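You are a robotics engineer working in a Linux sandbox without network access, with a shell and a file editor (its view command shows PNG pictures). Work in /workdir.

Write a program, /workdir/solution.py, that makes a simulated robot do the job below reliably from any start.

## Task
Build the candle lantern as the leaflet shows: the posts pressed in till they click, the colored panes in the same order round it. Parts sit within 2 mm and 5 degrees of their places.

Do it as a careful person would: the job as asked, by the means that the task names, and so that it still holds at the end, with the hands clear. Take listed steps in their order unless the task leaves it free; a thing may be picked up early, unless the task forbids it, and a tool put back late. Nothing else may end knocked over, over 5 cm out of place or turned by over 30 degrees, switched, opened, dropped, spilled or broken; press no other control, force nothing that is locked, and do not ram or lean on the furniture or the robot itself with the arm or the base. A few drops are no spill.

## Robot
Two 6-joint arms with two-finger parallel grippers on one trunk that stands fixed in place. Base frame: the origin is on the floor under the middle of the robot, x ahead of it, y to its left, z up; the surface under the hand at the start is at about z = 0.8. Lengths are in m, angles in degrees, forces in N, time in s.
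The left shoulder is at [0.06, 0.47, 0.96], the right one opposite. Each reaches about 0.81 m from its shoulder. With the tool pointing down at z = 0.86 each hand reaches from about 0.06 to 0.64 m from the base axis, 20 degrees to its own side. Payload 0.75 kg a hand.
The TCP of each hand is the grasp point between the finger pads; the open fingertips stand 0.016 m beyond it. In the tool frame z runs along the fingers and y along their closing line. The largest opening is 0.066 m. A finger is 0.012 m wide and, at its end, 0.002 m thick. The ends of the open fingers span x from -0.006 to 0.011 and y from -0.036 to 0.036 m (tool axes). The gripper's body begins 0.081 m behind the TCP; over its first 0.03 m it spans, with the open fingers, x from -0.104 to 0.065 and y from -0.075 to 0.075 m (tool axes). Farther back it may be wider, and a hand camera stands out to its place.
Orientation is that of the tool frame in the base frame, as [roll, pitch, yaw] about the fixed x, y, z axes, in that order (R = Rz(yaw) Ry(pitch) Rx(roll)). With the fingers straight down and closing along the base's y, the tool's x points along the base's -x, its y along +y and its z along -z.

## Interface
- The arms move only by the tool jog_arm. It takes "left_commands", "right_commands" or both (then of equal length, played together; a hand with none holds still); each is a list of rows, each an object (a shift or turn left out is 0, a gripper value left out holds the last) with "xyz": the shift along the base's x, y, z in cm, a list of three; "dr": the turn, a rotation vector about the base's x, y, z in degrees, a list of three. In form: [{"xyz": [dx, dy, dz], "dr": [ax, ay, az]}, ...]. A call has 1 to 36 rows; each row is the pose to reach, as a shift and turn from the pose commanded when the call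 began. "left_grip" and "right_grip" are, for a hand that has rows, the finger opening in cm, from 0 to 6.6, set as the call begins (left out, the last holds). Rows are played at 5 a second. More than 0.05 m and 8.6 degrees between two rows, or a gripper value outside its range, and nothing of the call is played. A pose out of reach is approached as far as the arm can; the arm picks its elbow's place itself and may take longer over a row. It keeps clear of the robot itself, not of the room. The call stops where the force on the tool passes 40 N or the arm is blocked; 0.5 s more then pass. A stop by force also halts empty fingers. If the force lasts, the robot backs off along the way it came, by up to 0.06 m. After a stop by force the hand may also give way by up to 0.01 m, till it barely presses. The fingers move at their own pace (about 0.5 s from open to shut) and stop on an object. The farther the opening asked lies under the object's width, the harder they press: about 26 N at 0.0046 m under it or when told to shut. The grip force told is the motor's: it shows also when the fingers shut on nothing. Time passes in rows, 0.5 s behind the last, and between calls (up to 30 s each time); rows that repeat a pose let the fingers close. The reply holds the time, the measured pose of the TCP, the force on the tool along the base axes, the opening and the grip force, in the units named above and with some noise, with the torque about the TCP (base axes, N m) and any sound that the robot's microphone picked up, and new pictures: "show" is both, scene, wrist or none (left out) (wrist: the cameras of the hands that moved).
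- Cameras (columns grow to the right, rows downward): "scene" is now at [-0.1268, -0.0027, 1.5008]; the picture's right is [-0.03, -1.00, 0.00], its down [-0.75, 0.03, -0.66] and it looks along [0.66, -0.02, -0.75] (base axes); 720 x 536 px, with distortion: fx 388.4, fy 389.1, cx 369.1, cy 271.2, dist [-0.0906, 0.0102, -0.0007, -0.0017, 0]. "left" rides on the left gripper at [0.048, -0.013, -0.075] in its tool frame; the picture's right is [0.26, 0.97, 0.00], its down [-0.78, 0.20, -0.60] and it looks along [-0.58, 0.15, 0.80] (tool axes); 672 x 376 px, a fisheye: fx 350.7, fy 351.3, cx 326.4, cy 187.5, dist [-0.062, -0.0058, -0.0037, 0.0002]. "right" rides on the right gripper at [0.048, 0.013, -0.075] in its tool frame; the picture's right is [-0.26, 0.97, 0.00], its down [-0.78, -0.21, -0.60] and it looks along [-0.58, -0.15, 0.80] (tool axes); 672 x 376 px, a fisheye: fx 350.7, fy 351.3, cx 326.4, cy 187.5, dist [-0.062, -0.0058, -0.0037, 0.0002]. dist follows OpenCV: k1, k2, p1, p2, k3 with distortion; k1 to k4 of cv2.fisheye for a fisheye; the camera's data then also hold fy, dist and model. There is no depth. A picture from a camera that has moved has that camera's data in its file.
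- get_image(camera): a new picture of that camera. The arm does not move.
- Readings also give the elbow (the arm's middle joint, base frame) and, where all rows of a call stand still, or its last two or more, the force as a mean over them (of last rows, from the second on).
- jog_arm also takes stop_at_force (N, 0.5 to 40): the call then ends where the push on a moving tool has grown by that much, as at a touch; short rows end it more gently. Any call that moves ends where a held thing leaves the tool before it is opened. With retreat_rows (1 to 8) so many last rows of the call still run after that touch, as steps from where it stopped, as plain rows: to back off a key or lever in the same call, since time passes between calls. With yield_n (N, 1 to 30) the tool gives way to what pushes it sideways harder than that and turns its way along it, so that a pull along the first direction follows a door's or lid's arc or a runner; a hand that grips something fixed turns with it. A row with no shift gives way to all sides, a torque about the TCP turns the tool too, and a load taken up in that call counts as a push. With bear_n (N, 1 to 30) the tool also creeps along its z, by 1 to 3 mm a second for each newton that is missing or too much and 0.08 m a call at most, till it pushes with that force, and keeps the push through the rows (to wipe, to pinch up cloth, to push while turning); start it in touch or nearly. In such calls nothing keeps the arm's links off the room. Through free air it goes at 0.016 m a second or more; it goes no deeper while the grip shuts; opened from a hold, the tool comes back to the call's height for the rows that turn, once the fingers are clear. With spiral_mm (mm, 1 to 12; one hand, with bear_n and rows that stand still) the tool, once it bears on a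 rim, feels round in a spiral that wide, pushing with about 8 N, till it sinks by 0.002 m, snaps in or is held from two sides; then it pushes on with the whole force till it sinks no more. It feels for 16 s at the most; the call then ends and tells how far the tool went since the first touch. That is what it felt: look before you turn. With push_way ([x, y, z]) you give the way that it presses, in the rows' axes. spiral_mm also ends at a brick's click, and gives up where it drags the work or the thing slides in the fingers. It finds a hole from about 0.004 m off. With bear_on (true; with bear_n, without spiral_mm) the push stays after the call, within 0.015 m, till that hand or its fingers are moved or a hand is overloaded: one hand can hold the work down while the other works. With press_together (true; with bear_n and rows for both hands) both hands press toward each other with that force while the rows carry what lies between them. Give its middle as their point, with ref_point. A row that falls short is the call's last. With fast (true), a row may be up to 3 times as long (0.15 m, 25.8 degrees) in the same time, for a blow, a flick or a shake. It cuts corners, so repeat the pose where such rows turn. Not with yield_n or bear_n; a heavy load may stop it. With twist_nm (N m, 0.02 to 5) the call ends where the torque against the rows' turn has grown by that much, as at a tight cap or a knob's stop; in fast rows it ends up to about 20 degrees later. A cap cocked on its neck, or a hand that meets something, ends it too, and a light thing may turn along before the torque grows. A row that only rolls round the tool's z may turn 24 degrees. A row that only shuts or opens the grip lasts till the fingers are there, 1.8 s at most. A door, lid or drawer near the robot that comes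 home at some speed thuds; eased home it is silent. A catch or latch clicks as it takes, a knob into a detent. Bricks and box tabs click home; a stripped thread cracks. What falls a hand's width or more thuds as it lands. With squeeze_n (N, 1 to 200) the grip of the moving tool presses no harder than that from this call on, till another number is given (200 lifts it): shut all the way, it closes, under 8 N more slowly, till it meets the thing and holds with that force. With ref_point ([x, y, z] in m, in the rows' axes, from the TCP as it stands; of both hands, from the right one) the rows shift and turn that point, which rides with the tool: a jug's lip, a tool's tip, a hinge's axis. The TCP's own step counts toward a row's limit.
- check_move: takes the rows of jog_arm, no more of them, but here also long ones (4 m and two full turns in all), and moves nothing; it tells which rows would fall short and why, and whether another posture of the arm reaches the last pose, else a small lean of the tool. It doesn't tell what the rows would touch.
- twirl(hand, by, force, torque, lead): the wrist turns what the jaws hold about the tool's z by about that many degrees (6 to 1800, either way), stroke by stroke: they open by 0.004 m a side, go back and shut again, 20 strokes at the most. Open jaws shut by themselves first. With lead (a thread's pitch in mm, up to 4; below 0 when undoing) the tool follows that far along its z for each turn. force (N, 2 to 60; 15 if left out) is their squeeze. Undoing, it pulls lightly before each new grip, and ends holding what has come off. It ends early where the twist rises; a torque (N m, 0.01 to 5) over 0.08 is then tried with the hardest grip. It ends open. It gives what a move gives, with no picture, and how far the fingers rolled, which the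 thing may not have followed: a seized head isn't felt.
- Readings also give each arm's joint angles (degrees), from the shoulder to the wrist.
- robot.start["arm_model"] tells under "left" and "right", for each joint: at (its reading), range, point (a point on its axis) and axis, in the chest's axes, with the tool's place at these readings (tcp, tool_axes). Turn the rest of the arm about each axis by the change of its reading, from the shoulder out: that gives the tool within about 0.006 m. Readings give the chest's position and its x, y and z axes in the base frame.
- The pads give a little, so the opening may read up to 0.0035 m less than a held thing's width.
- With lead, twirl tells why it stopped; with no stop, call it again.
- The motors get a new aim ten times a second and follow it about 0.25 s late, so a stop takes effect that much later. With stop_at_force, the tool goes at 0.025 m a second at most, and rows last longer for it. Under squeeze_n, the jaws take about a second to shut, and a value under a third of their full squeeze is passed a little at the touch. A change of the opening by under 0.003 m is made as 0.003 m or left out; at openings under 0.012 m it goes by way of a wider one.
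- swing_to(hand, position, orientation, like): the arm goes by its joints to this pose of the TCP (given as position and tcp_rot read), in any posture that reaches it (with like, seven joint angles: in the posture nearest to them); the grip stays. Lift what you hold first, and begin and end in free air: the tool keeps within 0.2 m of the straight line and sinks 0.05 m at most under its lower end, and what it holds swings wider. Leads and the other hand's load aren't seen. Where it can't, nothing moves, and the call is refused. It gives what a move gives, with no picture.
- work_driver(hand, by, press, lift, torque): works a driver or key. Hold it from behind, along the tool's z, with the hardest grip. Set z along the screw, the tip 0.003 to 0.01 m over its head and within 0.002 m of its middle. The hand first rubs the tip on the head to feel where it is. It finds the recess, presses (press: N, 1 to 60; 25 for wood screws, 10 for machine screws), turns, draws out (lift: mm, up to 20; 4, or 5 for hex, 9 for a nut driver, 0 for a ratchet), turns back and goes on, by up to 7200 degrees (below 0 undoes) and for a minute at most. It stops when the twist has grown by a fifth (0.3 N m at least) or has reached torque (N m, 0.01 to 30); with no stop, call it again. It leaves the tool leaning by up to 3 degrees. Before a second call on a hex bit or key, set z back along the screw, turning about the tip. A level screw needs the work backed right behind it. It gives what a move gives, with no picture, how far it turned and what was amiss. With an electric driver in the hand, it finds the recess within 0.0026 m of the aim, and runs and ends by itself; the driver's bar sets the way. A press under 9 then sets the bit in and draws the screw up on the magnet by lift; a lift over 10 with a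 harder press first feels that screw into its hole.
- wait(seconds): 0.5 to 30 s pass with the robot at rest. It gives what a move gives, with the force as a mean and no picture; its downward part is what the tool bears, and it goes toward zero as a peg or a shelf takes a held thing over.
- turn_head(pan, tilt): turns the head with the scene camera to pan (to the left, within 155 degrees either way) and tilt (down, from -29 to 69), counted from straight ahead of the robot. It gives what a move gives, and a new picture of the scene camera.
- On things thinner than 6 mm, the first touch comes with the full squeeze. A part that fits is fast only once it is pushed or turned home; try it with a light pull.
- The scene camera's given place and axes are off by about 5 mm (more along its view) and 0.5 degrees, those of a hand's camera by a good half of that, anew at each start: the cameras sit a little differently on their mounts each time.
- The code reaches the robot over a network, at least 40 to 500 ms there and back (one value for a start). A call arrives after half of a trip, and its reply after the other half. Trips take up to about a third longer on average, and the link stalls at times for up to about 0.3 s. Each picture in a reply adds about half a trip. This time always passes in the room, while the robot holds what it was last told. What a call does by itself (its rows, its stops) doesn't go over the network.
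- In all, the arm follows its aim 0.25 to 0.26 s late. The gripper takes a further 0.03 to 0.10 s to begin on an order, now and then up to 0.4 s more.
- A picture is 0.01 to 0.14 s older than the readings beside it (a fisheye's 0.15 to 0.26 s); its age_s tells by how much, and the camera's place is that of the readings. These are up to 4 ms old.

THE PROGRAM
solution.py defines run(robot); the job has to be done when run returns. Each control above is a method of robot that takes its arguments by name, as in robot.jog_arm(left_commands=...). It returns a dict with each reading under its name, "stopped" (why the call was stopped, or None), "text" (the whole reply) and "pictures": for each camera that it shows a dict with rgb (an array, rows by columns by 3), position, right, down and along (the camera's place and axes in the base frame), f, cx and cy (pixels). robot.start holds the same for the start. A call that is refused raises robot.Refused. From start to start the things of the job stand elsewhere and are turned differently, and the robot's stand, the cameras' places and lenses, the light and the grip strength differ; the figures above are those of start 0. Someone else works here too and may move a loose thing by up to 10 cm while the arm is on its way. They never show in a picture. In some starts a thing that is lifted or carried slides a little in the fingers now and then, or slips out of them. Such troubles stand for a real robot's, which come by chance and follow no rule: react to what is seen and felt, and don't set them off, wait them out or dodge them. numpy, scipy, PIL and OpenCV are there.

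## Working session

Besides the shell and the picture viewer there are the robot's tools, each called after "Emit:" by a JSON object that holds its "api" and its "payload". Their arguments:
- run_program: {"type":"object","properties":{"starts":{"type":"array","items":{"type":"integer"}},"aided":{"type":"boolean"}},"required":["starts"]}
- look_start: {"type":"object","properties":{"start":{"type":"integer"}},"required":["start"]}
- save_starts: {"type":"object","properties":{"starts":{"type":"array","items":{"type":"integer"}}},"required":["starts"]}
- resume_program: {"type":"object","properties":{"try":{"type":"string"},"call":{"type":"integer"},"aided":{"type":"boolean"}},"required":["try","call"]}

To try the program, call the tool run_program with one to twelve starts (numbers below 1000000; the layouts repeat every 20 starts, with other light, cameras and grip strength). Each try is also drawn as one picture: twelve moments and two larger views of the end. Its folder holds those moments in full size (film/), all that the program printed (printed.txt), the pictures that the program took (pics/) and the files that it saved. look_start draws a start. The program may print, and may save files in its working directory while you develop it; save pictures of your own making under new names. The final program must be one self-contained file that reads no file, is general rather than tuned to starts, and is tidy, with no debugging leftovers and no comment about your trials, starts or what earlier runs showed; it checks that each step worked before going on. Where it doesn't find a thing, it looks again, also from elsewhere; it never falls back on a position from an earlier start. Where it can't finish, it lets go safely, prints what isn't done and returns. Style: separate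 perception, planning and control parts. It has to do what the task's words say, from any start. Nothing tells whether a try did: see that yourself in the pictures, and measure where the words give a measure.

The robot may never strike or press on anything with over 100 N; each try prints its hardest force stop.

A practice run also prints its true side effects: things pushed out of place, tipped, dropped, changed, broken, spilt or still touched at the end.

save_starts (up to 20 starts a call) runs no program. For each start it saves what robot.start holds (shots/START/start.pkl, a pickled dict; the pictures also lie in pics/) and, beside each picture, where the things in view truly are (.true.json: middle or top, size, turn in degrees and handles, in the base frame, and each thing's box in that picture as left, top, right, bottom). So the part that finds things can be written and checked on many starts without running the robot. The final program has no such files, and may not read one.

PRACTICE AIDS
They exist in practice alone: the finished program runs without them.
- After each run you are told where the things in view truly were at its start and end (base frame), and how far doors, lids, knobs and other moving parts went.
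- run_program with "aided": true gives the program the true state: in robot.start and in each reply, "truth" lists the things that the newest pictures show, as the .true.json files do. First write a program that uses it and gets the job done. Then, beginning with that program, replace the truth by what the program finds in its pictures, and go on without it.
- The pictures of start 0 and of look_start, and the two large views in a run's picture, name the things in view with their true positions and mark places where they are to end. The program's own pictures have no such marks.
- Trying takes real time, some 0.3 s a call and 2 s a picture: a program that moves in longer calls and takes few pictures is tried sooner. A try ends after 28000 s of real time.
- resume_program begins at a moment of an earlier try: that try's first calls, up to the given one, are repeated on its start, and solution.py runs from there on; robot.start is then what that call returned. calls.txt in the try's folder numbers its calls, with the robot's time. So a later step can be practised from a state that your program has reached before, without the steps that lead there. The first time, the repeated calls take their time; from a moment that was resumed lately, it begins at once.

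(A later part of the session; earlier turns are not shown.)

```bash
cd /workdir && cat src/a_geometry.py src/b_picture.py
```

```text
"""Builds the candle lantern: candle, four posts, four panes, top.

Lengths are in metres and angles in radians unless a name says otherwise. A pose is a 4 x 4 matrix.
The file has five parts: geometry, perception, planning, control and the job itself.
"""
import itertools
from dataclasses import dataclass, replace
from typing import NamedTuple

import cv2
import numpy as np
from scipy.spatial import ConvexHull
from scipy.spatial.transform import Rotation

# ======================================================================================
# Geometry: poses, the arms and the parts
# ======================================================================================

MM, DEG = 0.001, np.pi / 180
HANDS = ("left", "right")
OTHER = dict(zip(HANDS, HANDS[::-1]))
X, Y, Z = np.eye(3)
CORNERS = ((1, 1), (-1, 1), (-1, -1), (1, -1))
TABLE, MAT_TOP, PLINTH_TOP = 0.8, 0.808, 0.818
MAT_HALF = np.array([102.5, 160]) * MM


def unit(v):
    return v / (np.linalg.norm(v, axis=-1, keepdims=True) + 1e-12)


def wrap(angle, period=2 * np.pi):
    return (angle + period / 2) % period - period / 2


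def shift(x=0.0, y=0.0, z=0.0):
    pose = np.eye(4)
    pose[:3, 3] = x, y, z
    return pose


def turn(vector):
    pose = np.eye(4)
    pose[:3, :3] = cv2.Rodrigues(np.asarray(vector, float))[0]
    return pose


def posed(rotation, place):
    pose = shift(*place)
    pose[:3, :3] = rotation[:3, :3]
    return pose


def inverse(pose):
    return posed(pose[:3, :3].T, -pose[:3, :3].T @ pose[:3, 3])


def apply(pose, points):
    return np.asarray(points) @ pose[:3, :3].T + pose[:3, 3]


def nudge(step):
    """The pose of a six-vector: a shift, then a rotation vector."""
    return posed(turn(step[3:]), step[:3])


def step_of(pose):
    return np.r_[pose[:3, 3], Rotation.from_matrix(pose[:3, :3]).as_rotvec()]


def raised(pose, height):
    return shift(z=height) @ pose


def level(x, y, z, yaw):
    return posed(turn(Z * yaw), (x, y, z))


def yaw_of(pose):
    return np.arctan2(pose[1, 0], pose[0, 0])


def lean_of(pose):
    return np.arccos(np.clip(pose[2, 2], -1, 1))


def between(start, end, share):
    step = step_of(end @ inverse(start))[3:]
    return posed(turn(step * share) @ start, start[:3, 3] + share * (end - start)[:3, 3])


def gap_between(first, second):
    """Distance and angle between two poses."""
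    step = step_of(inverse(first) @ second)
    return np.linalg.norm(step[:3]), np.linalg.norm(step[3:])


def within(frame, half, place):
    return bool(np.all(np.abs(apply(inverse(frame), place)[:2]) <= half))


def spread(across, up, tilt, yaw):
    """Standard deviations of a pose, from millimetres and degrees."""
    return np.array([across * MM, across * MM, up * MM, tilt * DEG, tilt * DEG, yaw * DEG])


class Linkage:
    """Kinematics of one arm. Joints: shoulder pan, shoulder lift, elbow, and three of the wrist."""

    UPPER, OFFSET, FORE, HAND = 0.3, 0.06, 0.3, 0.2
    LOW = np.array([-165, -95, 22, -165, 12, -166]) * DEG
    HIGH = np.array([165, 67, 150, 165, 120, 166]) * DEG
    ROOMY = np.array([10, 5, 28, 90, 8, 25]) * DEG

    def __init__(self, hand):
        side = 1 if hand == "left" else -1
        self.shoulder = np.array([0.06, 0.47 * side, 0.96])
        self.axes = np.array([-side * Z, Y, Y, -side * Z, Y, -side * Z])
        self.links = [shift(*self.shoulder), shift(), shift(self.OFFSET, 0, self.UPPER),
                      shift(z=self.FORE), shift(), shift()]
        self.sense = -side

    def frames(self, joints):
        """The frame behind each joint, and the tool's frame last."""
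        pose, frames = np.eye(4), []
        for link, axis, angle in zip(self.links, self.axes, joints):
            pose = pose @ link @ turn(axis * angle)
            frames.append(pose)
        return frames + [pose @ shift(z=self.HAND)]

    def tool(self, joints):
        return self.frames(joints)[-1]

    def jacobian(self, joints, point):
        """How a point that rides with the tool shifts and turns with each joint."""
        frames = np.array(self.frames(joints)[:6])
        axes = np.einsum("nij,nj->ni", frames[:, :3, :3], self.axes)
        return np.c_[np.cross(axes, point - frames[:, :3, 3]), axes].T

    def solve(self, poses):
        """Joint angles for tool poses, elbow up. Out of reach, the elbow comes out below its limit."""
        wrist = poses[..., :3, 3] - self.HAND * poses[..., :3, 2] - self.shoulder
        x, y, z = np.moveaxis(wrist, -1, 0)
        upper, bend = np.hypot(self.UPPER, self.OFFSET), np.arctan2(self.OFFSET, self.UPPER)
        cosine = (np.sum(wrist ** 2, -1) - upper ** 2 - self.FORE ** 2) / (2 * upper * self.FORE)
        pan, elbow = np.arctan2(y, x), np.arccos(np.clip(cosine, -1, 1))
        upper_pitch = (np.arctan2(np.hypot(x, y), z)
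                       - np.arctan2(self.FORE * np.sin(elbow), upper + self.FORE * np.cos(elbow)))
        pitch = upper_pitch + elbow
        along = np.stack([np.sin(pitch) * np.cos(pan), np.sin(pitch) * np.sin(pan), np.cos(pitch)], -1)
        across = np.stack([-np.sin(pan), np.cos(pan), 0 * pan], -1)
        rest = np.stack([np.cross(across, along), across, along], -2) @ poses[..., :3, :3]
        return np.stack([self.sense * pan, upper_pitch - bend, elbow + bend,
                         self.sense * np.arctan2(rest[..., 1, 2], rest[..., 0, 2]),
                         np.arccos(np.clip(rest[..., 2, 2], -1, 1)),
                         self.sense * np.arctan2(rest[..., 2, 1], -rest[..., 2, 0])], -1)

    def strain(self, poses, spare=0.0):
        """A cost that grows toward the joints' limits; infinite without the spare share of room to them."""
        joints = self.solve(poses)
        room = np.minimum(joints - self.LOW, self.HIGH - joints) / self.ROOMY
        return np.where(room.min(-1) > spare, 2 * np.sum(np.maximum(1 - room, 0) ** 2, -1), np.inf)


class Solid(NamedTuple):
    """A box, or with an axis the cylinder inside it."""
    low: np.ndarray
    high: np.ndarray
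    axis: int
    colour: str

    def corners(self):
        if self.axis is None:
            return np.array(list(itertools.product(*zip(self.low, self.high))))
        angle, (u, v, w) = np.arange(0, 360, 30)[:, None] * DEG, np.eye(3)[[self.axis - 2, self.axis - 1, self.axis]]
        ring = np.cos(angle) * u + np.sin(angle) * v
        return (self.low + self.high) / 2 + np.vstack([ring - w, ring + w]) * (self.high - self.low) / 2


class Shape:
    """The edges by which a part is recognised and the solids that hide things, given in millimetres."""

    def __init__(self, colour=None):
        self.colour, self.edges, self.solids = colour, [], []

    @staticmethod
    def sampled(start, end):
        start, end = np.array(start, float), np.array(end, float)
        count = max(2, int(np.linalg.norm(end - start) - 1))
        along = (np.arange(count)[:, None] + 1) / (count + 1)
        return np.c_[(start + along * (end - start)) * MM, np.tile(unit(end - start), (count, 1))]

    def line(self, start, end):
        self.edges.append(self.sampled(start, end))

    def rectangle(self, x, y, z, half_x, half_y):
        corners = [(x + i * half_x, y + j * half_y, z) for i, j in CORNERS]
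        for k in range(4):
            self.line(corners[k - 1], corners[k])

    def circle(self, centre, radius, axis=2):
        u, v = np.eye(3)[[axis - 2, axis - 1]]
        angle = np.linspace(0, 2 * np.pi, int(2 * np.pi * radius), endpoint=False)[:, None]
        self.edges.append(np.c_[(centre + radius * (np.cos(angle) * u + np.sin(angle) * v)) * MM,
                                np.cos(angle) * v - np.sin(angle) * u])

    def solid(self, low, high, axis=None, colour=None):
        self.solids.append(Solid(np.array(low) * MM, np.array(high) * MM, axis, colour or self.colour))

    def box(self, half_x, half_y, bottom, top):
        self.solid((-half_x, -half_y, bottom), (half_x, half_y, top))
        for z in (bottom, top):
            self.rectangle(0, 0, z, half_x, half_y)
        for i, j in CORNERS:
            self.line((i * half_x, j * half_y, bottom), (i * half_x, j * half_y, top))

    def joined(self, other, pose):
        """This shape with another that is fixed to it, square and upright."""
        shape = Shape(self.colour)
        shape.edges = self.edges + [np.c_[apply(pose, edge[:, :3]), edge[:, 3:] @ pose[:3, :3].T] for edge in other.edges]
        shape.solids = self.solids + [Solid(*np.sort(apply(pose, [solid.low, solid.high]), axis=0), solid.axis, solid.colour)
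                                      for solid in other.solids]
        return shape

    def outline(self, eye):
        """Edge points a millimetre apart with their directions, the flanks of the cylinders included."""
        edges = list(self.edges)
        for low, high, axis, _ in self.solids:
            if axis is not None:
                way, centre, radius = np.eye(3)[axis], (low + high) / 2, (high - low)[axis - 1] / 2
                out = (eye - centre) * (1 - way)
                cosine = min(1.0, radius / np.linalg.norm(out))
                half = way * (high - low) / 2
                for side in (-1, 1):
                    flank = centre + radius * (cosine * unit(out) + side * np.sqrt(1 - cosine ** 2)
                                               * np.cross(way, unit(out)))
                    edges.append(self.sampled((flank - half) / MM, (flank + half) / MM))
        edges = np.vstack(edges)
        return edges[:, :3], edges[:, 3:]

    def cloud(self):
        """A thinned set of points on the part."""
        return self.outline(np.ones(3))[0][::7]

    def distance(self, points):
        """How near the points come to the solids; negative inside them."""
        low, high = np.array([solid[:2] for solid in self.solids]).transpose(1, 0, 2)
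        points = points[np.all((points > low.min(0) - 0.04) & (points < high.max(0) + 0.04), axis=1), None]
        gaps = np.maximum(low - points, points - high)
        return np.min(np.linalg.norm(gaps.clip(0), axis=2) + gaps.max(2).clip(max=0), initial=0.04)

    def hides(self, points, eye, margin):
        """Which points lie behind the solids, grown by the margin, as seen from the eye."""
        rays = eye - points + 1e-9
        hidden = np.zeros(len(points), bool)
        for low, high, axis, _ in self.solids:
            near, far = np.sort([(low - margin - points) / rays, (high + margin - points) / rays], axis=0)
            enter, leave = np.maximum(near.max(1), 0), np.minimum(far.min(1), 1)
            if axis is not None:
                across = 1 - np.eye(3)[axis]
                start, way = (points - (low + high) / 2) * across, rays * across
                nearest = np.clip(-np.sum(start * way, 1) / np.sum(way * way, 1), enter, leave)
                gap = np.linalg.norm(start + nearest[:, None] * way, axis=1)
                leave = np.where(gap < (high - low)[axis - 1] / 2 + margin, leave, -1)
            hidden |= leave > enter
        return hidden


def plinth_shape():
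    """Origin: the middle of the upper face."""
    shape = Shape("walnut")
    shape.box(62, 62, -18, 0)
    shape.circle((0, 0, 0), 20.85)
    for i, j in CORNERS:
        shape.rectangle(48 * i, 48 * j, 0, 4.85, 4.85)
    return shape


def post_shape():
    """Origin: the middle of the shoulder above the tenon."""
    shape = Shape("walnut")
    shape.solid((-4, -4, 0), (4, 4, 100))
    shape.solid((-3, -3, 100), (3, 3, 107), axis=2)
    shape.box(4.5, 4.5, -10, 0)
    for i, j in CORNERS:
        shape.solid(*np.sort([(2.05 * i, 2.05 * j, 0), (8 * i, 8 * j, 100)], axis=0))
        for x, y in ((8 * i, 2.05 * j), (2.05 * i, 8 * j), (8 * i, 8 * j)):
            shape.line((x, y, 0), (x, y, 100))
        for z in (0, 100):
            shape.line((8 * i, 2.05 * j, z), (8 * i, 8 * j, z))
            shape.line((2.05 * i, 8 * j, z), (8 * i, 8 * j, z))
    return shape


def pane_shape():
    """Origin: the middle of the lower edge; x runs along it."""
    shape = Shape()
    shape.box(43, 1.5, 0, 98)
    return shape


def top_shape():
    """Origin: the middle of the underside; the handle lies along x."""
    shape = Shape("walnut")
    for z in (0, 8):
        shape.rectangle(0, 0, z, 62, 62)
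        shape.rectangle(0, 0, z, 36, 36)
    for low, high in (((36, -62), (62, 62)), ((-62, -62), (-36, 62)), ((-62, 36), (62, 62)), ((-62, -62), (62, -36))):
        shape.solid((*low, 0), (*high, 8))
    for i, j in CORNERS:
        shape.circle((48 * i, 48 * j, 8), 3.8)
    shape.solid((-25, -7, 43), (25, 7, 57), axis=0, colour="white")
    for side in (-1, 1):
        shape.circle((25 * side, 0, 50), 7, axis=0)
        shape.solid(*np.sort([(25 * side, -2, 47), (50 * side, 2, 52)], axis=0), colour="gold")
        shape.solid(*np.sort([(45 * side, -2, 8), (50 * side, 2, 47)], axis=0), colour="gold")
    return shape


def candle_shape():
    """Origin: the middle of the underside."""
    shape = Shape("white")
    shape.solid((-20, -20, 0), (20, 20, 22), axis=2, colour="gold")
    shape.solid((-19, -19, 22), (19, 19, 47), axis=2)
    for z, radius in ((0, 20), (22, 19), (48.3, 17.5)):
        shape.circle((0, 0, z), radius)
    return shape


def mat_shape():
    """The mat under a rack. Origin: the middle of the upper face; its long sides lie along y."""
    shape = Shape("mat")
    shape.box(*MAT_HALF / MM, -8, 0)
    return shape


def clutter_shape():
    """The room behind the mats that other tools and the leaflet take up. Origin: midway between the mats."""
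    shape = Shape()
    shape.solid((145, -60, -50), (450, 800, 70))
    for front, top in ((115, 70), (145, 160), (180, 260)):
        shape.solid((front, -500, -50), (450, -60, top))
    return shape


def gripper_shape(margin):
    """The gripper's body and the wrist behind it, in the tool's frame."""
    shape = Shape()
    for low, high in (((-104, -75, -140), (65, 75, -81)), ((-60, -60, -260), (60, 60, -140))):
        shape.solid(np.array(low) - margin, np.array(high) + margin)
    return shape


PLINTH, POST, PANE, TOP, CANDLE = plinth_shape(), post_shape(), pane_shape(), top_shape(), candle_shape()
MAT, CLUTTER, GRIPPER, GRIPPER_ROOM = mat_shape(), clutter_shape(), gripper_shape(0), gripper_shape(25)
MATS = ("post mat", "pane mat")


# ======================================================================================
# Perception: pictures, and the belief about arms and parts that is fitted to their edges
# ======================================================================================

class Picture:
    """One camera picture with its lens, and the edges in it."""

    DIRECTIONS = 8

    def __init__(self, data):
        self.rgb = data["rgb"].astype(np.float32)
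        self.size = np.array(self.rgb.shape[1::-1])
        self.focal, self.centre = np.array([data["f"], data["fy"]]), np.array([data["cx"], data["cy"]])
        self.distortion, self.fisheye = np.array(data["dist"]), data["model"] == "fisheye"
        axes = np.array([data["right"], data["down"], data["along"]]).T
        self.pose = posed(Rotation.from_matrix(axes).as_matrix(), data["position"])
        self.gaps = None

    def project(self, points):
        """Pixels of points that are given in the camera's frame."""
        xy, z, k = points[..., :2], points[..., 2:], self.distortion
        if self.fisheye:
            radius = np.linalg.norm(xy, axis=-1, keepdims=True) + 1e-12
            angle = np.minimum(np.arctan2(radius, z), 1.35)
            return xy / radius * angle * np.polyval([*k[::-1], 1], angle ** 2) * self.focal + self.centre
        xy = np.clip(xy / np.maximum(z, 0.01), -1.6, 1.6)
        square = np.sum(xy ** 2, axis=-1, keepdims=True)
        slant = np.array([k[3], k[2]])
        bent = xy * (np.polyval([k[4], k[1], k[0], 1], square) + 2 * (xy @ slant)[..., None]) + square * slant
        return bent * self.focal + self.centre

    def project_edges(self, points, directions):
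        """Pixels of edge points, and the edges' normals there."""
        pixels = self.project(points)
        along = unit(self.project(points + 1e-4 * directions) - pixels)
        return pixels, along[..., ::-1] * (-1, 1)

    def sample(self, pixels):
        grid = pixels.astype(np.float32).reshape(len(pixels), -1, 2)
        values = cv2.remap(self.rgb, grid, None, cv2.INTER_CUBIC, borderMode=cv2.BORDER_REPLICATE)
        return values.reshape(*pixels.shape[:-1], 3)

    def shows(self, pixels):
        inside = np.all((pixels > 4) & (pixels < self.size - 5), axis=-1)
        return inside & (np.linalg.norm(pixels - self.centre, axis=-1) < (335 if self.fisheye else np.inf))

    def edge_gaps(self, pixels, normals):
        """How far each pixel is from an edge that runs the same way."""
        if self.gaps is None:
            smooth = cv2.GaussianBlur(np.log(self.rgb + 20), None, 1.0)
            across, down = (cv2.Sobel(smooth, cv2.CV_32F, *order) / 8 for order in ((1, 0), (0, 1)))
            edges = cv2.Canny((across * 1000).astype(np.int16), (down * 1000).astype(np.int16), 18, 32,
                              L2gradient=True) > 0
            angle = np.arctan2(2 * np.sum(across * down, 2), np.sum(across ** 2 - down ** 2, 2)) / 2
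            sector = np.pi / self.DIRECTIONS
            self.gaps = np.array([cv2.distanceTransform(
                np.uint8(~(edges & (np.abs(wrap(angle - k * sector, np.pi)) < sector))), cv2.DIST_L2, 3)
                for k in range(self.DIRECTIONS)])
        column, row = np.moveaxis(np.clip(np.rint(pixels), 0, self.size - 1).astype(int), -1, 0)
        way = np.rint(np.arctan2(normals[..., 1], normals[..., 0]) / np.pi * self.DIRECTIONS).astype(int)
        return self.gaps[way % self.DIRECTIONS, row, column]

    def find_edges(self, pixels, normals, reach):
        """For each pixel, the offset along its normal to the most likely edge, and that edge's weight."""
        offsets = np.arange(-reach - 1.5, reach + 1.6, 0.25)
        line = pixels[:, None] + offsets[:, None] * normals[:, None]
        along = normals[:, None, ::-1] * (1, -1)
        profile = sum(self.sample(line + k * along) for k in (-1.2, 0, 1.2)) / 3
        slope = np.linalg.norm(profile[:, 6:] - profile[:, :-6], axis=2)
        offsets = offsets[3:-3]
        contrast = slope / (profile[:, 3:-3].mean(2) + 20)
        peaks = np.zeros(slope.shape, bool)
        peaks[:, 1:-1] = (slope[:, 1:-1] >= slope[:, :-2]) & (slope[:, 1:-1] > slope[:, 2:])
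        merit = peaks * np.minimum(contrast, 0.3) * np.exp(-(offsets / reach) ** 2)
        rows, best = np.arange(len(pixels)), np.clip(merit.argmax(1), 1, len(offsets) - 2)
        before, peak, after = (slope[rows, best + k] for k in (-1, 0, 1))
        fine = np.clip((before - after) / (before - 2 * peak + after - 1e-9) / 2, -1, 1) * 0.25
        return offsets[best] + fine, peaks[rows, best] * np.clip((contrast[rows, best] - 0.04) / 0.12, 0, 1)
```

```bash
cd /workdir && cat src/c_belief.py src/d_survey.py
```

```text
def finger_shape(side, hand):
    """The blade's outline at the tip; the finger on the camera's side shows other edges than its mate."""
    mirror = 1 if hand == "left" else -1
    near = (((8.5, -1.75, 14.4), (17.8, -22.9, -33)), ((7.8, -0.1, 14.5), (-0.4, 0.2, 15)),
            ((-1.2, 0.1, 15.2), (-17.6, -4.5, -29.9)))
    far = (((8.4, 1.2, 14.9), (17.2, 21.1, -29.6)), ((-1.8, 0.1, 13.5), (-16.7, 4.3, -27.6)))
    shape = Shape()
    for ends in (near if side == -mirror else far):
        shape.line(*np.array(ends) * (1, mirror, 1))
    return shape


FINGER_HULLS = [ConvexHull(MM * np.array(corners)) for corners in (
    [(8.5, 0, 15), (8.5, 2, 15), (-1.5, 0, 15), (18, 22, -31), (18, 3, -31), (-17, 4, -29),
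     (-29, 8, -65), (23, 28, -60), (-29, 40, -65), (21, 4, -60)],
    [(18 + 11.5 * np.cos(a), y, -52 + 11.5 * np.sin(a)) for a in np.arange(0, 6.2, 0.5) for y in (4, 25)])]


def behind_finger(points, eye, margin):
    """Which points a finger hides; points and eye are in the frame of the finger on the side of +y."""
    hidden = np.zeros(len(points), bool)
    for hull in FINGER_HULLS:
        normals, levels = hull.equations[:, :3], hull.equations[:, 3] - margin
        rate = (eye - points) @ normals.T + 1e-12
        crossing = -(points @ normals.T + levels) / rate
        hidden |= np.where(rate < 0, crossing, 0).max(1).clip(0) < np.where(rate > 0, crossing, 1).min(1).clip(max=1)
    return hidden


@dataclass
class Body:
    shape: Shape
    pose: np.ndarray
    parent: str = None
    slack: np.ndarray = None  # how far it may have slid unnoticed
    fast: bool = False        # it is one piece with its parent


@dataclass
class Sighting:
    """How well a part's edges matched a picture."""
    points: int = 0
    match: float = 0.0

    def __bool__(self):
        return self.points >= 12 and self.match > 0.5

    @property
    def missing(self):
        """It would have shown if it were there."""
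        return self.points >= 25 and not self


class Belief:
    """A Kalman filter over the arms' joint offsets, the cameras' mounts and the poses of the parts.

    A part's pose is relative to its parent: the room, a hand, or the part that it is fixed to.
    """

    OFFSET_SPREAD = np.array([0.8, 0.5, 0.5, 2.5, 1.6, 2.5]) * DEG
    MOUNT_SPREAD = spread(1.8, 1.8, 0.3, 0.3)
    PLAY_SPREAD = spread(0.4, 0.4, 0.15, 0.15)
    GRIP_SLACK = np.array([3 * MM, 0.3 * MM, 4 * MM, 0.5 * DEG, 4 * DEG, 0.5 * DEG])
    TABLE_SLACK = spread(6, 0, 0, 4)

    def __init__(self, mounts):
        self.mounts = mounts
        self.linkages = {hand: Linkage(hand) for hand in HANDS}
        self.joints, self.openings, self.newly_read = {}, {}, True
        self.bodies, self.blocks = {}, {}
        self.mean, self.covariance = np.zeros(0), np.zeros((0, 0))
        self.random = np.random.default_rng(0)
        for hand in HANDS:
            self.restart((hand, "offsets"), self.OFFSET_SPREAD)
            self.restart((hand, "mount"), self.MOUNT_SPREAD)
            self.restart((hand, "play"), self.PLAY_SPREAD)

    def restart(self, key, deviations):
        if key not in self.blocks:
            self.blocks[key] = slice(len(self.mean), len(self.mean) + 6)
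            self.mean, self.covariance = np.pad(self.mean, (0, 6)), np.pad(self.covariance, (0, 6))
        block = self.blocks[key]
        self.mean[block] = self.covariance[block] = self.covariance[:, block] = 0
        self.covariance[block, block] = np.diag(deviations ** 2)

    def doubt(self, key, deviations):
        self.covariance[self.blocks[key], self.blocks[key]] += np.diag(deviations ** 2)

    def doubt_together(self, names, deviations):
        """Adds an error that the poses of these parts share."""
        for first, second in itertools.product(names, names):
            self.covariance[self.blocks[first], self.blocks[second]] += np.diag(deviations ** 2)

    def place(self, name, shape, pose, deviations, parent=None):
        """Starts afresh with a part at this pose in the room."""
        slack = self.GRIP_SLACK if parent in HANDS else None if parent else self.TABLE_SLACK
        self.bodies[name] = Body(shape, inverse(self.pose(parent)) @ pose, parent, slack, fast=not deviations.any())
        self.restart(name, deviations)

    def children(self, parent):
        return [name for name, body in self.bodies.items() if body.parent == parent]

    def pieces(self, name):
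        """A part and those that are fast to it."""
        return [name] + [child for child in self.children(name) if self.bodies[child].fast]

    def compound(self, name):
        shape = self.bodies[name].shape
        for piece in self.pieces(name)[1:]:
            shape = shape.joined(self.bodies[piece].shape, self.bodies[piece].pose)
        return shape

    def middle(self, name):
        return apply(self.pose(name), self.compound(name).cloud().mean(0))

    def offsets(self, hand):
        return self.mean[self.blocks[hand, "offsets"]]

    def pose(self, name, state=None):
        """The pose in the room of a part, a hand's tool, a finger (hand, side) or a camera (hand, "mount")."""
        state = self.mean if state is None else state
        if name is None:
            return np.eye(4)
        if name in HANDS:
            tool = self.linkages[name].tool(self.joints[name] + state[self.blocks[name, "offsets"]])
            return tool @ nudge(state[self.blocks[name, "play"]])
        if name in self.bodies:
            body = self.bodies[name]
            pivot = shift() if body.parent in HANDS else shift(*body.pose[:3, 3])
            return self.pose(body.parent, state) @ pivot @ nudge(state[self.blocks[name]]) @ inverse(pivot) @ body.pose
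        hand, which = name
        if which == "mount":
            mount, step = self.mounts[hand], state[self.blocks[name]]
            return self.pose(hand, state) @ posed(turn(step[3:]) @ mount, mount[:3, 3] + step[:3])
        return self.pose(hand, state) @ shift(y=which * self.openings[hand] / 2)

    def relative(self, name, frame, state=None):
        return inverse(self.pose(frame, state)) @ self.pose(name, state)

    def chain(self, name):
        """The blocks of the state on which a pose depends."""
        if name is None:
            return set()
        if name in HANDS:
            return {(name, "offsets"), (name, "play")}
        if name in self.bodies:
            return {name} | self.chain(self.bodies[name].parent)
        return ({name} & set(self.blocks)) | self.chain(name[0])

    def linearised(self, name, frame, state):
        """A relative pose and its derivative by the state."""
        pose = self.relative(name, frame, state)
        slopes = np.zeros((6, len(state)))
        for key in self.chain(name) ^ self.chain(frame):
            for k in range(self.blocks[key].start, self.blocks[key].stop):
                varied = state.copy()
                varied[k] += 1e-6
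                change = (inverse(pose) @ self.relative(name, frame, varied) - np.eye(4)) / 1e-6
                slopes[:, k] = *change[:3, 3], change[2, 1], change[0, 2], change[1, 0]
        return pose, slopes

    def uncertainty(self, name, frame):
        slopes = self.linearised(name, frame, self.mean)[1]
        return slopes @ self.covariance @ slopes.T + 1e-12 * np.eye(6)

    def correct(self, name, frame, pose, information, gradient):
        """Takes in a measured relative pose, given as a quadratic cost about that pose."""
        state = self.mean
        for _ in range(3):
            predicted, slopes = self.linearised(name, frame, state)
            shared = self.covariance @ slopes.T
            gain = shared @ np.linalg.inv(np.eye(6) + information @ slopes @ shared)
            miss = step_of(inverse(pose) @ predicted) + slopes @ (self.mean - state)
            state = self.mean - gain @ (gradient + information @ miss)
        self.mean = state
        self.covariance = self.covariance - gain @ information @ shared.T
        self.covariance = (self.covariance + self.covariance.T) / 2

    def observe(self, hand, picture, names):
        """Fits the named parts to a hand's picture, one after the other, and tells how well each was seen."""
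        for each in HANDS * self.newly_read:
            self.restart((each, "play"), self.PLAY_SPREAD)
        self.newly_read = False
        if self.openings[hand] > 40 * MM:
            for side in (-1, 1):
                self.track(hand, picture, (hand, side), finger_shape(side, hand))
        return {name: self.track(hand, picture, name, self.compound(name)) for name in names}

    def unhidden(self, name, camera, points):
        """Which points of a part, given in the camera's frame, neither a hand nor another part hides."""
        clear = np.ones(len(points), bool)
        if name in self.bodies:
            points = points - 0.5 * MM * unit(points)
            for hand, side in itertools.product(HANDS, (-1, 1)):
                view = np.diag([1, side, 1, 1]) @ self.relative(camera, (hand, side))
                margin = 0.0 if self.bodies[name].parent == hand == camera[0] else 1.2 * MM
                clear &= ~behind_finger(apply(view, points), view[:3, 3], margin)
            view = self.relative(camera, OTHER[camera[0]])
            clear &= ~GRIPPER.hides(apply(view, points), view[:3, 3], 0)
            for other in self.bodies.keys() - {*self.pieces(name), *MATS}:
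                view = self.relative(camera, other)
                margin = 0.0 if self.bodies[name].parent == other else 0.8 * MM
                clear &= ~self.bodies[other].shape.hides(apply(view, points), view[:3, 3], margin)
        return clear

    def visible_edges(self, picture, camera, name, shape, pose):
        """Evenly spaced edge points of a part at this pose before the camera that can be told apart."""
        eye = inverse(pose)[:3, 3]
        points, directions = shape.outline(eye)
        pixels = picture.project(apply(pose, points))
        lengths = np.linalg.norm(picture.project(apply(pose, points + MM * directions)) - pixels, axis=1)
        keep = (np.diff(np.cumsum(lengths) // 4.5, prepend=0) > 0) & picture.shows(pixels)
        points, directions = points[keep], directions[keep]
        keep = ~shape.hides(points, eye, -0.1 * MM) & self.unhidden(name, camera, apply(pose, points))
        points, directions = points[keep], directions[keep]
        pixels, normals = picture.project_edges(apply(pose, points), directions @ pose[:3, :3].T)
        apart = pixels[None] - pixels[:, None]
        across = np.abs(np.sum(apart * normals[:, None], 2))
        crowded = np.any((np.linalg.norm(apart, axis=2) < 4.2) & (across > 0.5) & (across < 3)
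                         & (np.abs(normals @ normals.T) > 0.97), axis=1)
        aside = 0.3 * MM * unit(np.cross(directions, points - eye))
        inner = np.all([shape.hides(2 * points - eye + side * aside, eye, 0) for side in (-1, 1)], axis=0)
        return points[~(crowded & inner)], directions[~(crowded & inner)]

    def track(self, hand, picture, name, shape):
        """Fits one part. If it matches clearly better where it may have slid to, that place is taken."""
        camera = (hand, "mount")

        def fitted():
            fit = EdgeFit(picture, self.relative(name, camera), self.uncertainty(name, camera),
                          lambda pose: self.visible_edges(picture, camera, name, shape, pose))
            fit.run(self.random)
            return fit

        fit = fitted()
        if name in self.bodies and self.bodies[name].slack is not None and fit.sighting.match < 0.93:
            covariance = self.covariance.copy()
            self.doubt(name, self.bodies[name].slack)
            moved = fitted()
            telling = moved.sighting.points >= 45 or self.bodies[name].parent == hand
            if telling and moved.sighting and moved.sighting.match > fit.sighting.match + 0.06:
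                fit = moved
            else:
                self.covariance = covariance
        if fit.sighting:
            self.correct(name, camera, fit.pose, fit.information, fit.gradient)
        return fit.sighting


class EdgeFit:
    """Finds the pose of one part before a camera, near a predicted one, at which its edges lie on the picture's."""

    EDGE_NOISE, INDEPENDENT_POINTS = 0.4, 40

    def __init__(self, picture, predicted, covariance, edges_at):
        self.picture, self.predicted, self.covariance, self.edges_at = picture, predicted, covariance, edges_at
        self.pose, self.sighting = predicted, Sighting()
        self.information = self.gradient = self.points = self.directions = None

    def pixels(self):
        return self.picture.project_edges(apply(self.pose, self.points), self.directions @ self.pose[:3, :3].T)

    def slopes(self):
        """How each edge pixel moves with a step of the pose."""
        def at(step):
            return self.picture.project(apply(self.pose @ nudge(step), self.points))
        return np.stack([at(step) - at(0 * step) for step in 1e-6 * np.eye(6)], axis=-1) / 1e-6

    def search(self, random):
        """Tries many poses within the uncertainty and narrows in on the best."""
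        root = np.linalg.cholesky(self.covariance)
        slopes = self.slopes().reshape(-1, 6) @ root
        stiffness = slopes.T @ slopes / len(self.points)
        blur = np.sqrt(np.trace(stiffness))
        if blur < 1.5:
            return
        some = random.permutation(len(self.points))[:70]
        points, normals = self.points[some], self.pixels()[1][some]
        draws = 1.2 * random.standard_normal((int(np.clip(400 * blur, 1000, 9000)), 6))
        for tolerance in [t for t in (10, 6, 4) if t < blur] + [2.5, 2]:
            steps = draws @ root.T
            moved = np.einsum("kij,nj->kni", Rotation.from_rotvec(steps[:, 3:]).as_matrix(), points) + steps[:, None, :3]
            pixels = self.picture.project(apply(self.predicted, moved))
            hits = np.maximum(0, 1 - (self.picture.edge_gaps(pixels, normals[None]) / tolerance) ** 2)
            score = np.where(self.picture.shows(pixels), hits, 0.4).mean(1) - 0.004 * np.sum(draws ** 2, 1)
            best = np.argsort(-score)[:40]
            self.pose = self.predicted @ nudge(steps[best[0]])
            scatter = np.linalg.inv(stiffness / (0.3 * tolerance) ** 2 + 4 * np.eye(6))
            draws = np.repeat(draws[best], 40, 0) + random.multivariate_normal(np.zeros(6), scatter, 1600)

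    def refine(self, reach):
        pixels, normals = self.pixels()
        offsets, weights = self.picture.find_edges(pixels, normals, reach)
        slopes = np.einsum("ni,nik->nk", normals, self.slopes())
        prior = np.linalg.inv(self.covariance)
        strayed = step_of(inverse(self.predicted) @ self.pose)
        scale = min(1, self.INDEPENDENT_POINTS / (weights.sum() + 1e-9)) / self.EDGE_NOISE ** 2
        step = np.zeros(6)
        for _ in range(8):
            trust = scale * weights / (1 + ((slopes @ step - offsets) / (reach / 4)) ** 2)
            self.information = slopes.T * trust @ slopes
            step = np.linalg.solve(self.information + prior, slopes.T @ (trust * offsets) - prior @ strayed)
        misses = slopes @ step - offsets
        self.pose, self.gradient = self.pose @ nudge(step), slopes.T @ (trust * misses)
        self.sighting = Sighting(len(pixels), float(np.mean((np.abs(misses) < 1) & (weights > 0.1))))

    def run(self, random):
        for reach in (None, 4, 2.5, 2):
            self.points, self.directions = self.edges_at(self.pose)
            if len(self.points) < 12:
                self.sighting = Sighting(len(self.points))
                return
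            if reach is None:
                self.search(random)
            else:
                self.refine(reach)


class Survey:
    """Finds parts in a picture of the head's camera by their colours and silhouettes."""

    # Logarithms, counted from the mat's colour: red and blue over green, their spreads, and the range of green.
    COLOURS = {"mat": (0.0, 0.0, 0.025, 0.025, -0.45, 0.08), "table": (0.26, -0.24, 0.035, 0.04, -0.45, 0.3),
               "walnut": (0.4, -0.28, 0.045, 0.07, -1.0, -0.35), "white": (0.11, -0.06, 0.05, 0.07, -0.15, 0.55),
               "gold": (0.26, -0.76, 0.09, 0.18, -1.1, -0.2), "pink": (0.31, -0.02, 0.05, 0.05, -0.7, 0.1),
               "blue": (-0.09, 0.22, 0.05, 0.06, -0.6, 0.15), "green": (-0.05, -0.21, 0.05, 0.055, -0.7, 0.1),
               "yellow": (0.21, -0.47, 0.045, 0.08, -0.25, 0.35), "other": (0.1, 0.0, 0.25, 0.25, -2.0, 0.6)}
    FEATURES = np.array([[1, 0, 0], [-1, -1, 1], [0, 1, 0]])
    TILE, MARGIN = 0.06, 300

    def __init__(self, picture, earlier=None):
        """Whatever an earlier survey has left unexplained is taken for clutter."""
        self.picture, self.view = picture, inverse(picture.pose)
        self.maps = self.colour_maps()
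        self.covered = 1 - self.maps["mat"] - self.maps["table"]
        self.mats = []
        self.mats = self.find_mats()
        self.covered = np.zeros_like(self.covered)
        if earlier and gap_between(picture.pose, earlier.picture.pose)[1] < 0.2 * DEG:
            for colour, clutter in earlier.maps.items():
                self.maps[colour] *= 1 - cv2.dilate(clutter, np.ones((2, 2)))

    def pixels(self, points):
        return self.picture.project(apply(self.view, points)) + self.MARGIN

    def colour_maps(self):
        """For each colour, how surely each pixel has it. The mats serve as the white balance."""
        ground = np.mgrid[0.28:0.62:0.01, -0.5:0.5:0.01, TABLE:1].reshape(3, -1).T
        logs = np.log(self.picture.sample(self.pixels(ground) - self.MARGIN).clip(0) + 8)
        red, blue, bright = (logs @ self.FEATURES).T
        wood = red - blue > np.median(red - blue)
        mat = np.median(logs[(red < np.median(red[wood]) - 0.15) & (bright > np.median(bright[wood]) - 0.5)], axis=0)
        logs, odds = np.log(self.picture.rgb + 8), {}
        for colour, (red, blue, red_spread, blue_spread, darkest, brightest) in self.COLOURS.items():
            light = np.clip(logs[..., 1:2] - mat[1], darkest, brightest)
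            misses = (logs - np.minimum(mat + light + (red, 0, blue), np.log(255 + 8))) @ self.FEATURES
            squares = np.sum((misses / (red_spread, blue_spread, 0.06)) ** 2, axis=2)
            odds[colour] = (1 + squares / 8) ** -5.5 / (red_spread * blue_spread * (brightest - darkest))
        total = sum(odds.values())
        return {colour: np.pad(np.float32(value / total), self.MARGIN) for colour, value in odds.items()}

    def resting(self, place, attitude):
        """The pose of a part that rests at this place, on a mat or on the bare table."""
        on_mat = any(within(mat, MAT_HALF, place) for mat in self.mats)
        return shift(*place[:2], MAT_TOP if on_mat else TABLE) @ attitude

    def silhouette(self, patches, pose):
        """The corner in the picture and, by colour, the masks of convex patches (corners, colours) at this pose."""
        corners, colours = apply(pose, patches[0]), patches[1]
        outlines, names = self.pixels(corners), sorted(set(colours))
        corner = outlines.min((0, 1)).astype(int) - 4
        canvas = np.zeros((outlines.max((0, 1)).astype(int) + 6 - corner)[::-1], np.uint8)
        for k in np.argsort(-np.linalg.norm(apply(self.view, corners.mean(1)), axis=1)):
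            hull = cv2.convexHull(np.int32((outlines[k] - corner) * 16))
            cv2.fillConvexPoly(canvas, hull, 1 + names.index(colours[k]), shift=4)
        return corner, {name: np.float32(canvas == 1 + k) for k, name in enumerate(names) if np.any(canvas == 1 + k)}

    def match(self, patches, place, attitude, reach):
        """Score, place and attitude of the best match within so many pixels of a place."""
        pose = self.resting(place, attitude)
        (left, top), masks = self.silhouette(patches, pose)
        outside, scores = 1 - sum(masks.values()), 0
        window = np.s_[top - reach:top + outside.shape[0] + reach, left - reach:left + outside.shape[1] + reach]
        for colour, mask in masks.items():
            seen = self.maps[colour][window]
            own = cv2.matchTemplate(np.maximum(seen, 0.3 * self.covered[window]), mask, cv2.TM_CCORR)
            spill = cv2.matchTemplate(seen, cv2.dilate(mask, np.ones((7, 7))) * outside, cv2.TM_CCORR)
            scores += np.sqrt(mask.sum()) * own / (mask.sum() + spill)
        _, score, _, best = cv2.minMaxLoc(scores / sum(np.sqrt(mask.sum()) for mask in masks.values()))
        here, *aside = self.pixels(pose[:3, 3] + MM * np.array([0 * X, X, Y]))
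        return score, place + MM * np.r_[np.linalg.solve((aside - here).T, np.array(best) - reach), 0], attitude

    def search(self, patches, attitudes, zone):
        """Score and pose of the best match in a zone (frame, half sides)."""
        frame, half = zone[0], np.array(zone[1])
        tile = min(self.TILE, 2 * half.min())
        reach, matches = int(tile / (3.2 * MM)), []

        def ranked(candidates):
            return sorted((match for match in candidates if within(frame, half + 0.02, match[1])), key=lambda match: -match[0])

        rows = [(np.arange(count) - (count - 1) / 2) * tile for count in np.ceil(2 * half / tile)]
        for place in apply(frame, list(itertools.product(*rows, [0]))):
            if self.picture.shows(self.pixels(place) - self.MARGIN) and self.match(patches, place, attitudes[0], reach)[0] > 0.15:
                matches += ranked(self.match(patches, place, attitude, reach) for attitude in attitudes)[:1]
        for step in np.array([8, 4, 2, 1] * (len(attitudes) > 1)) * DEG:
            matches = [best for _, place, attitude in ranked(matches)[:4] for best in
                       ranked(self.match(patches, place, turn(Z * step * sense) @ attitude, 3) for sense in (0, -1, 1))[:1]]
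        score, place, attitude = ranked(matches)[0] if matches else (0, frame[:3, 3], attitudes[0])
        return score, self.resting(place, attitude)

    def explain(self, patches, pose):
        """Takes a part that is found out of the colour maps."""
        (left, top), masks = self.silhouette(patches, pose)
        mask = cv2.dilate(sum(masks.values()), np.ones((3, 3)))
        window = np.s_[top:top + mask.shape[0], left:left + mask.shape[1]]
        self.covered[window] = np.maximum(self.covered[window], mask)
        for colour in {*masks, "gold"}:
            self.maps[colour][window] *= 1 - mask

    @staticmethod
    def patches(parts):
        solids = [(apply(pose, np.resize(solid.corners(), (24, 3))), solid.colour or name.split()[0])
                  for name, shape, pose in parts for solid in shape.solids]
        return np.array([corners for corners, _ in solids]), [colour for _, colour in solids]

    def find_mats(self):
        """The mat of the posts and that of the panes, if both are seen."""
        attitudes = [level(0, 0, MAT_TOP - TABLE, yaw * DEG) for yaw in (0, -12, 12, -24, 24)]
        found = [self.search(self.patches([("mat", MAT, shift())]), attitudes, (shift(0.45, y, TABLE), (0.2, 0.2)))
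                 for y in (0.3, -0.25)]
        return [pose for score, pose in found] if min(score for score, _ in found) > 0.35 else []

    def whereabouts(self, kind):
        """How a kind of part may rest, the usual way first: the least score, the attitudes and the zone."""
        def turned(attitude, full, step=15):
            return [turn(Z * yaw * DEG) @ attitude for yaw in range(0, full, step)]

        posts, panes = self.mats
        lying = turn(Y * 90 * DEG)
        bench = between(posts, panes, 0.5) @ shift(x=0.01), (0.19, gap_between(posts, panes)[0] / 2 + 0.26)
        return {
            "plinth": [(0.4, turned(shift(z=18 * MM), 360), bench)],
            "top": [(0.4, turned(shift(), 180), bench)],
            "candle": [(0.52, [shift()] * 2, bench), (0.35, turned(shift(-24 * MM, 0, 20 * MM) @ lying, 360, 30), bench)],
            "post": [(0.33, [level(0, 0, 12 * MM, yaw_of(posts))], (posts @ shift(x=0.055), (0.005, 0.12))),
                     (0.4, turned(shift(-50 * MM, 0, 8 * MM) @ lying, 180), bench)],
            "pane": [(0.33, [level(0, 0, 0, yaw_of(panes) + 90 * DEG)], (panes @ shift(y=-0.065), (0.09, 0.015))),
                     (0.4, turned(shift(-49 * MM, 0, 1.5 * MM) @ lying @ turn(Z * 90 * DEG), 180), bench)],
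        }[kind]

    def find(self, name, shape, fixed=()):
        """The pose of a part, with others (name, shape, pose) fixed to it, or None."""
        patches = self.patches([(name, shape, shift()), *fixed])
        for least, attitudes, zone in self.whereabouts(name.split()[-1]):
            score, pose = self.search(patches, attitudes, zone)
            self.score = score
            if score > least:
                self.explain(patches, pose)
                return pose
        return None
```

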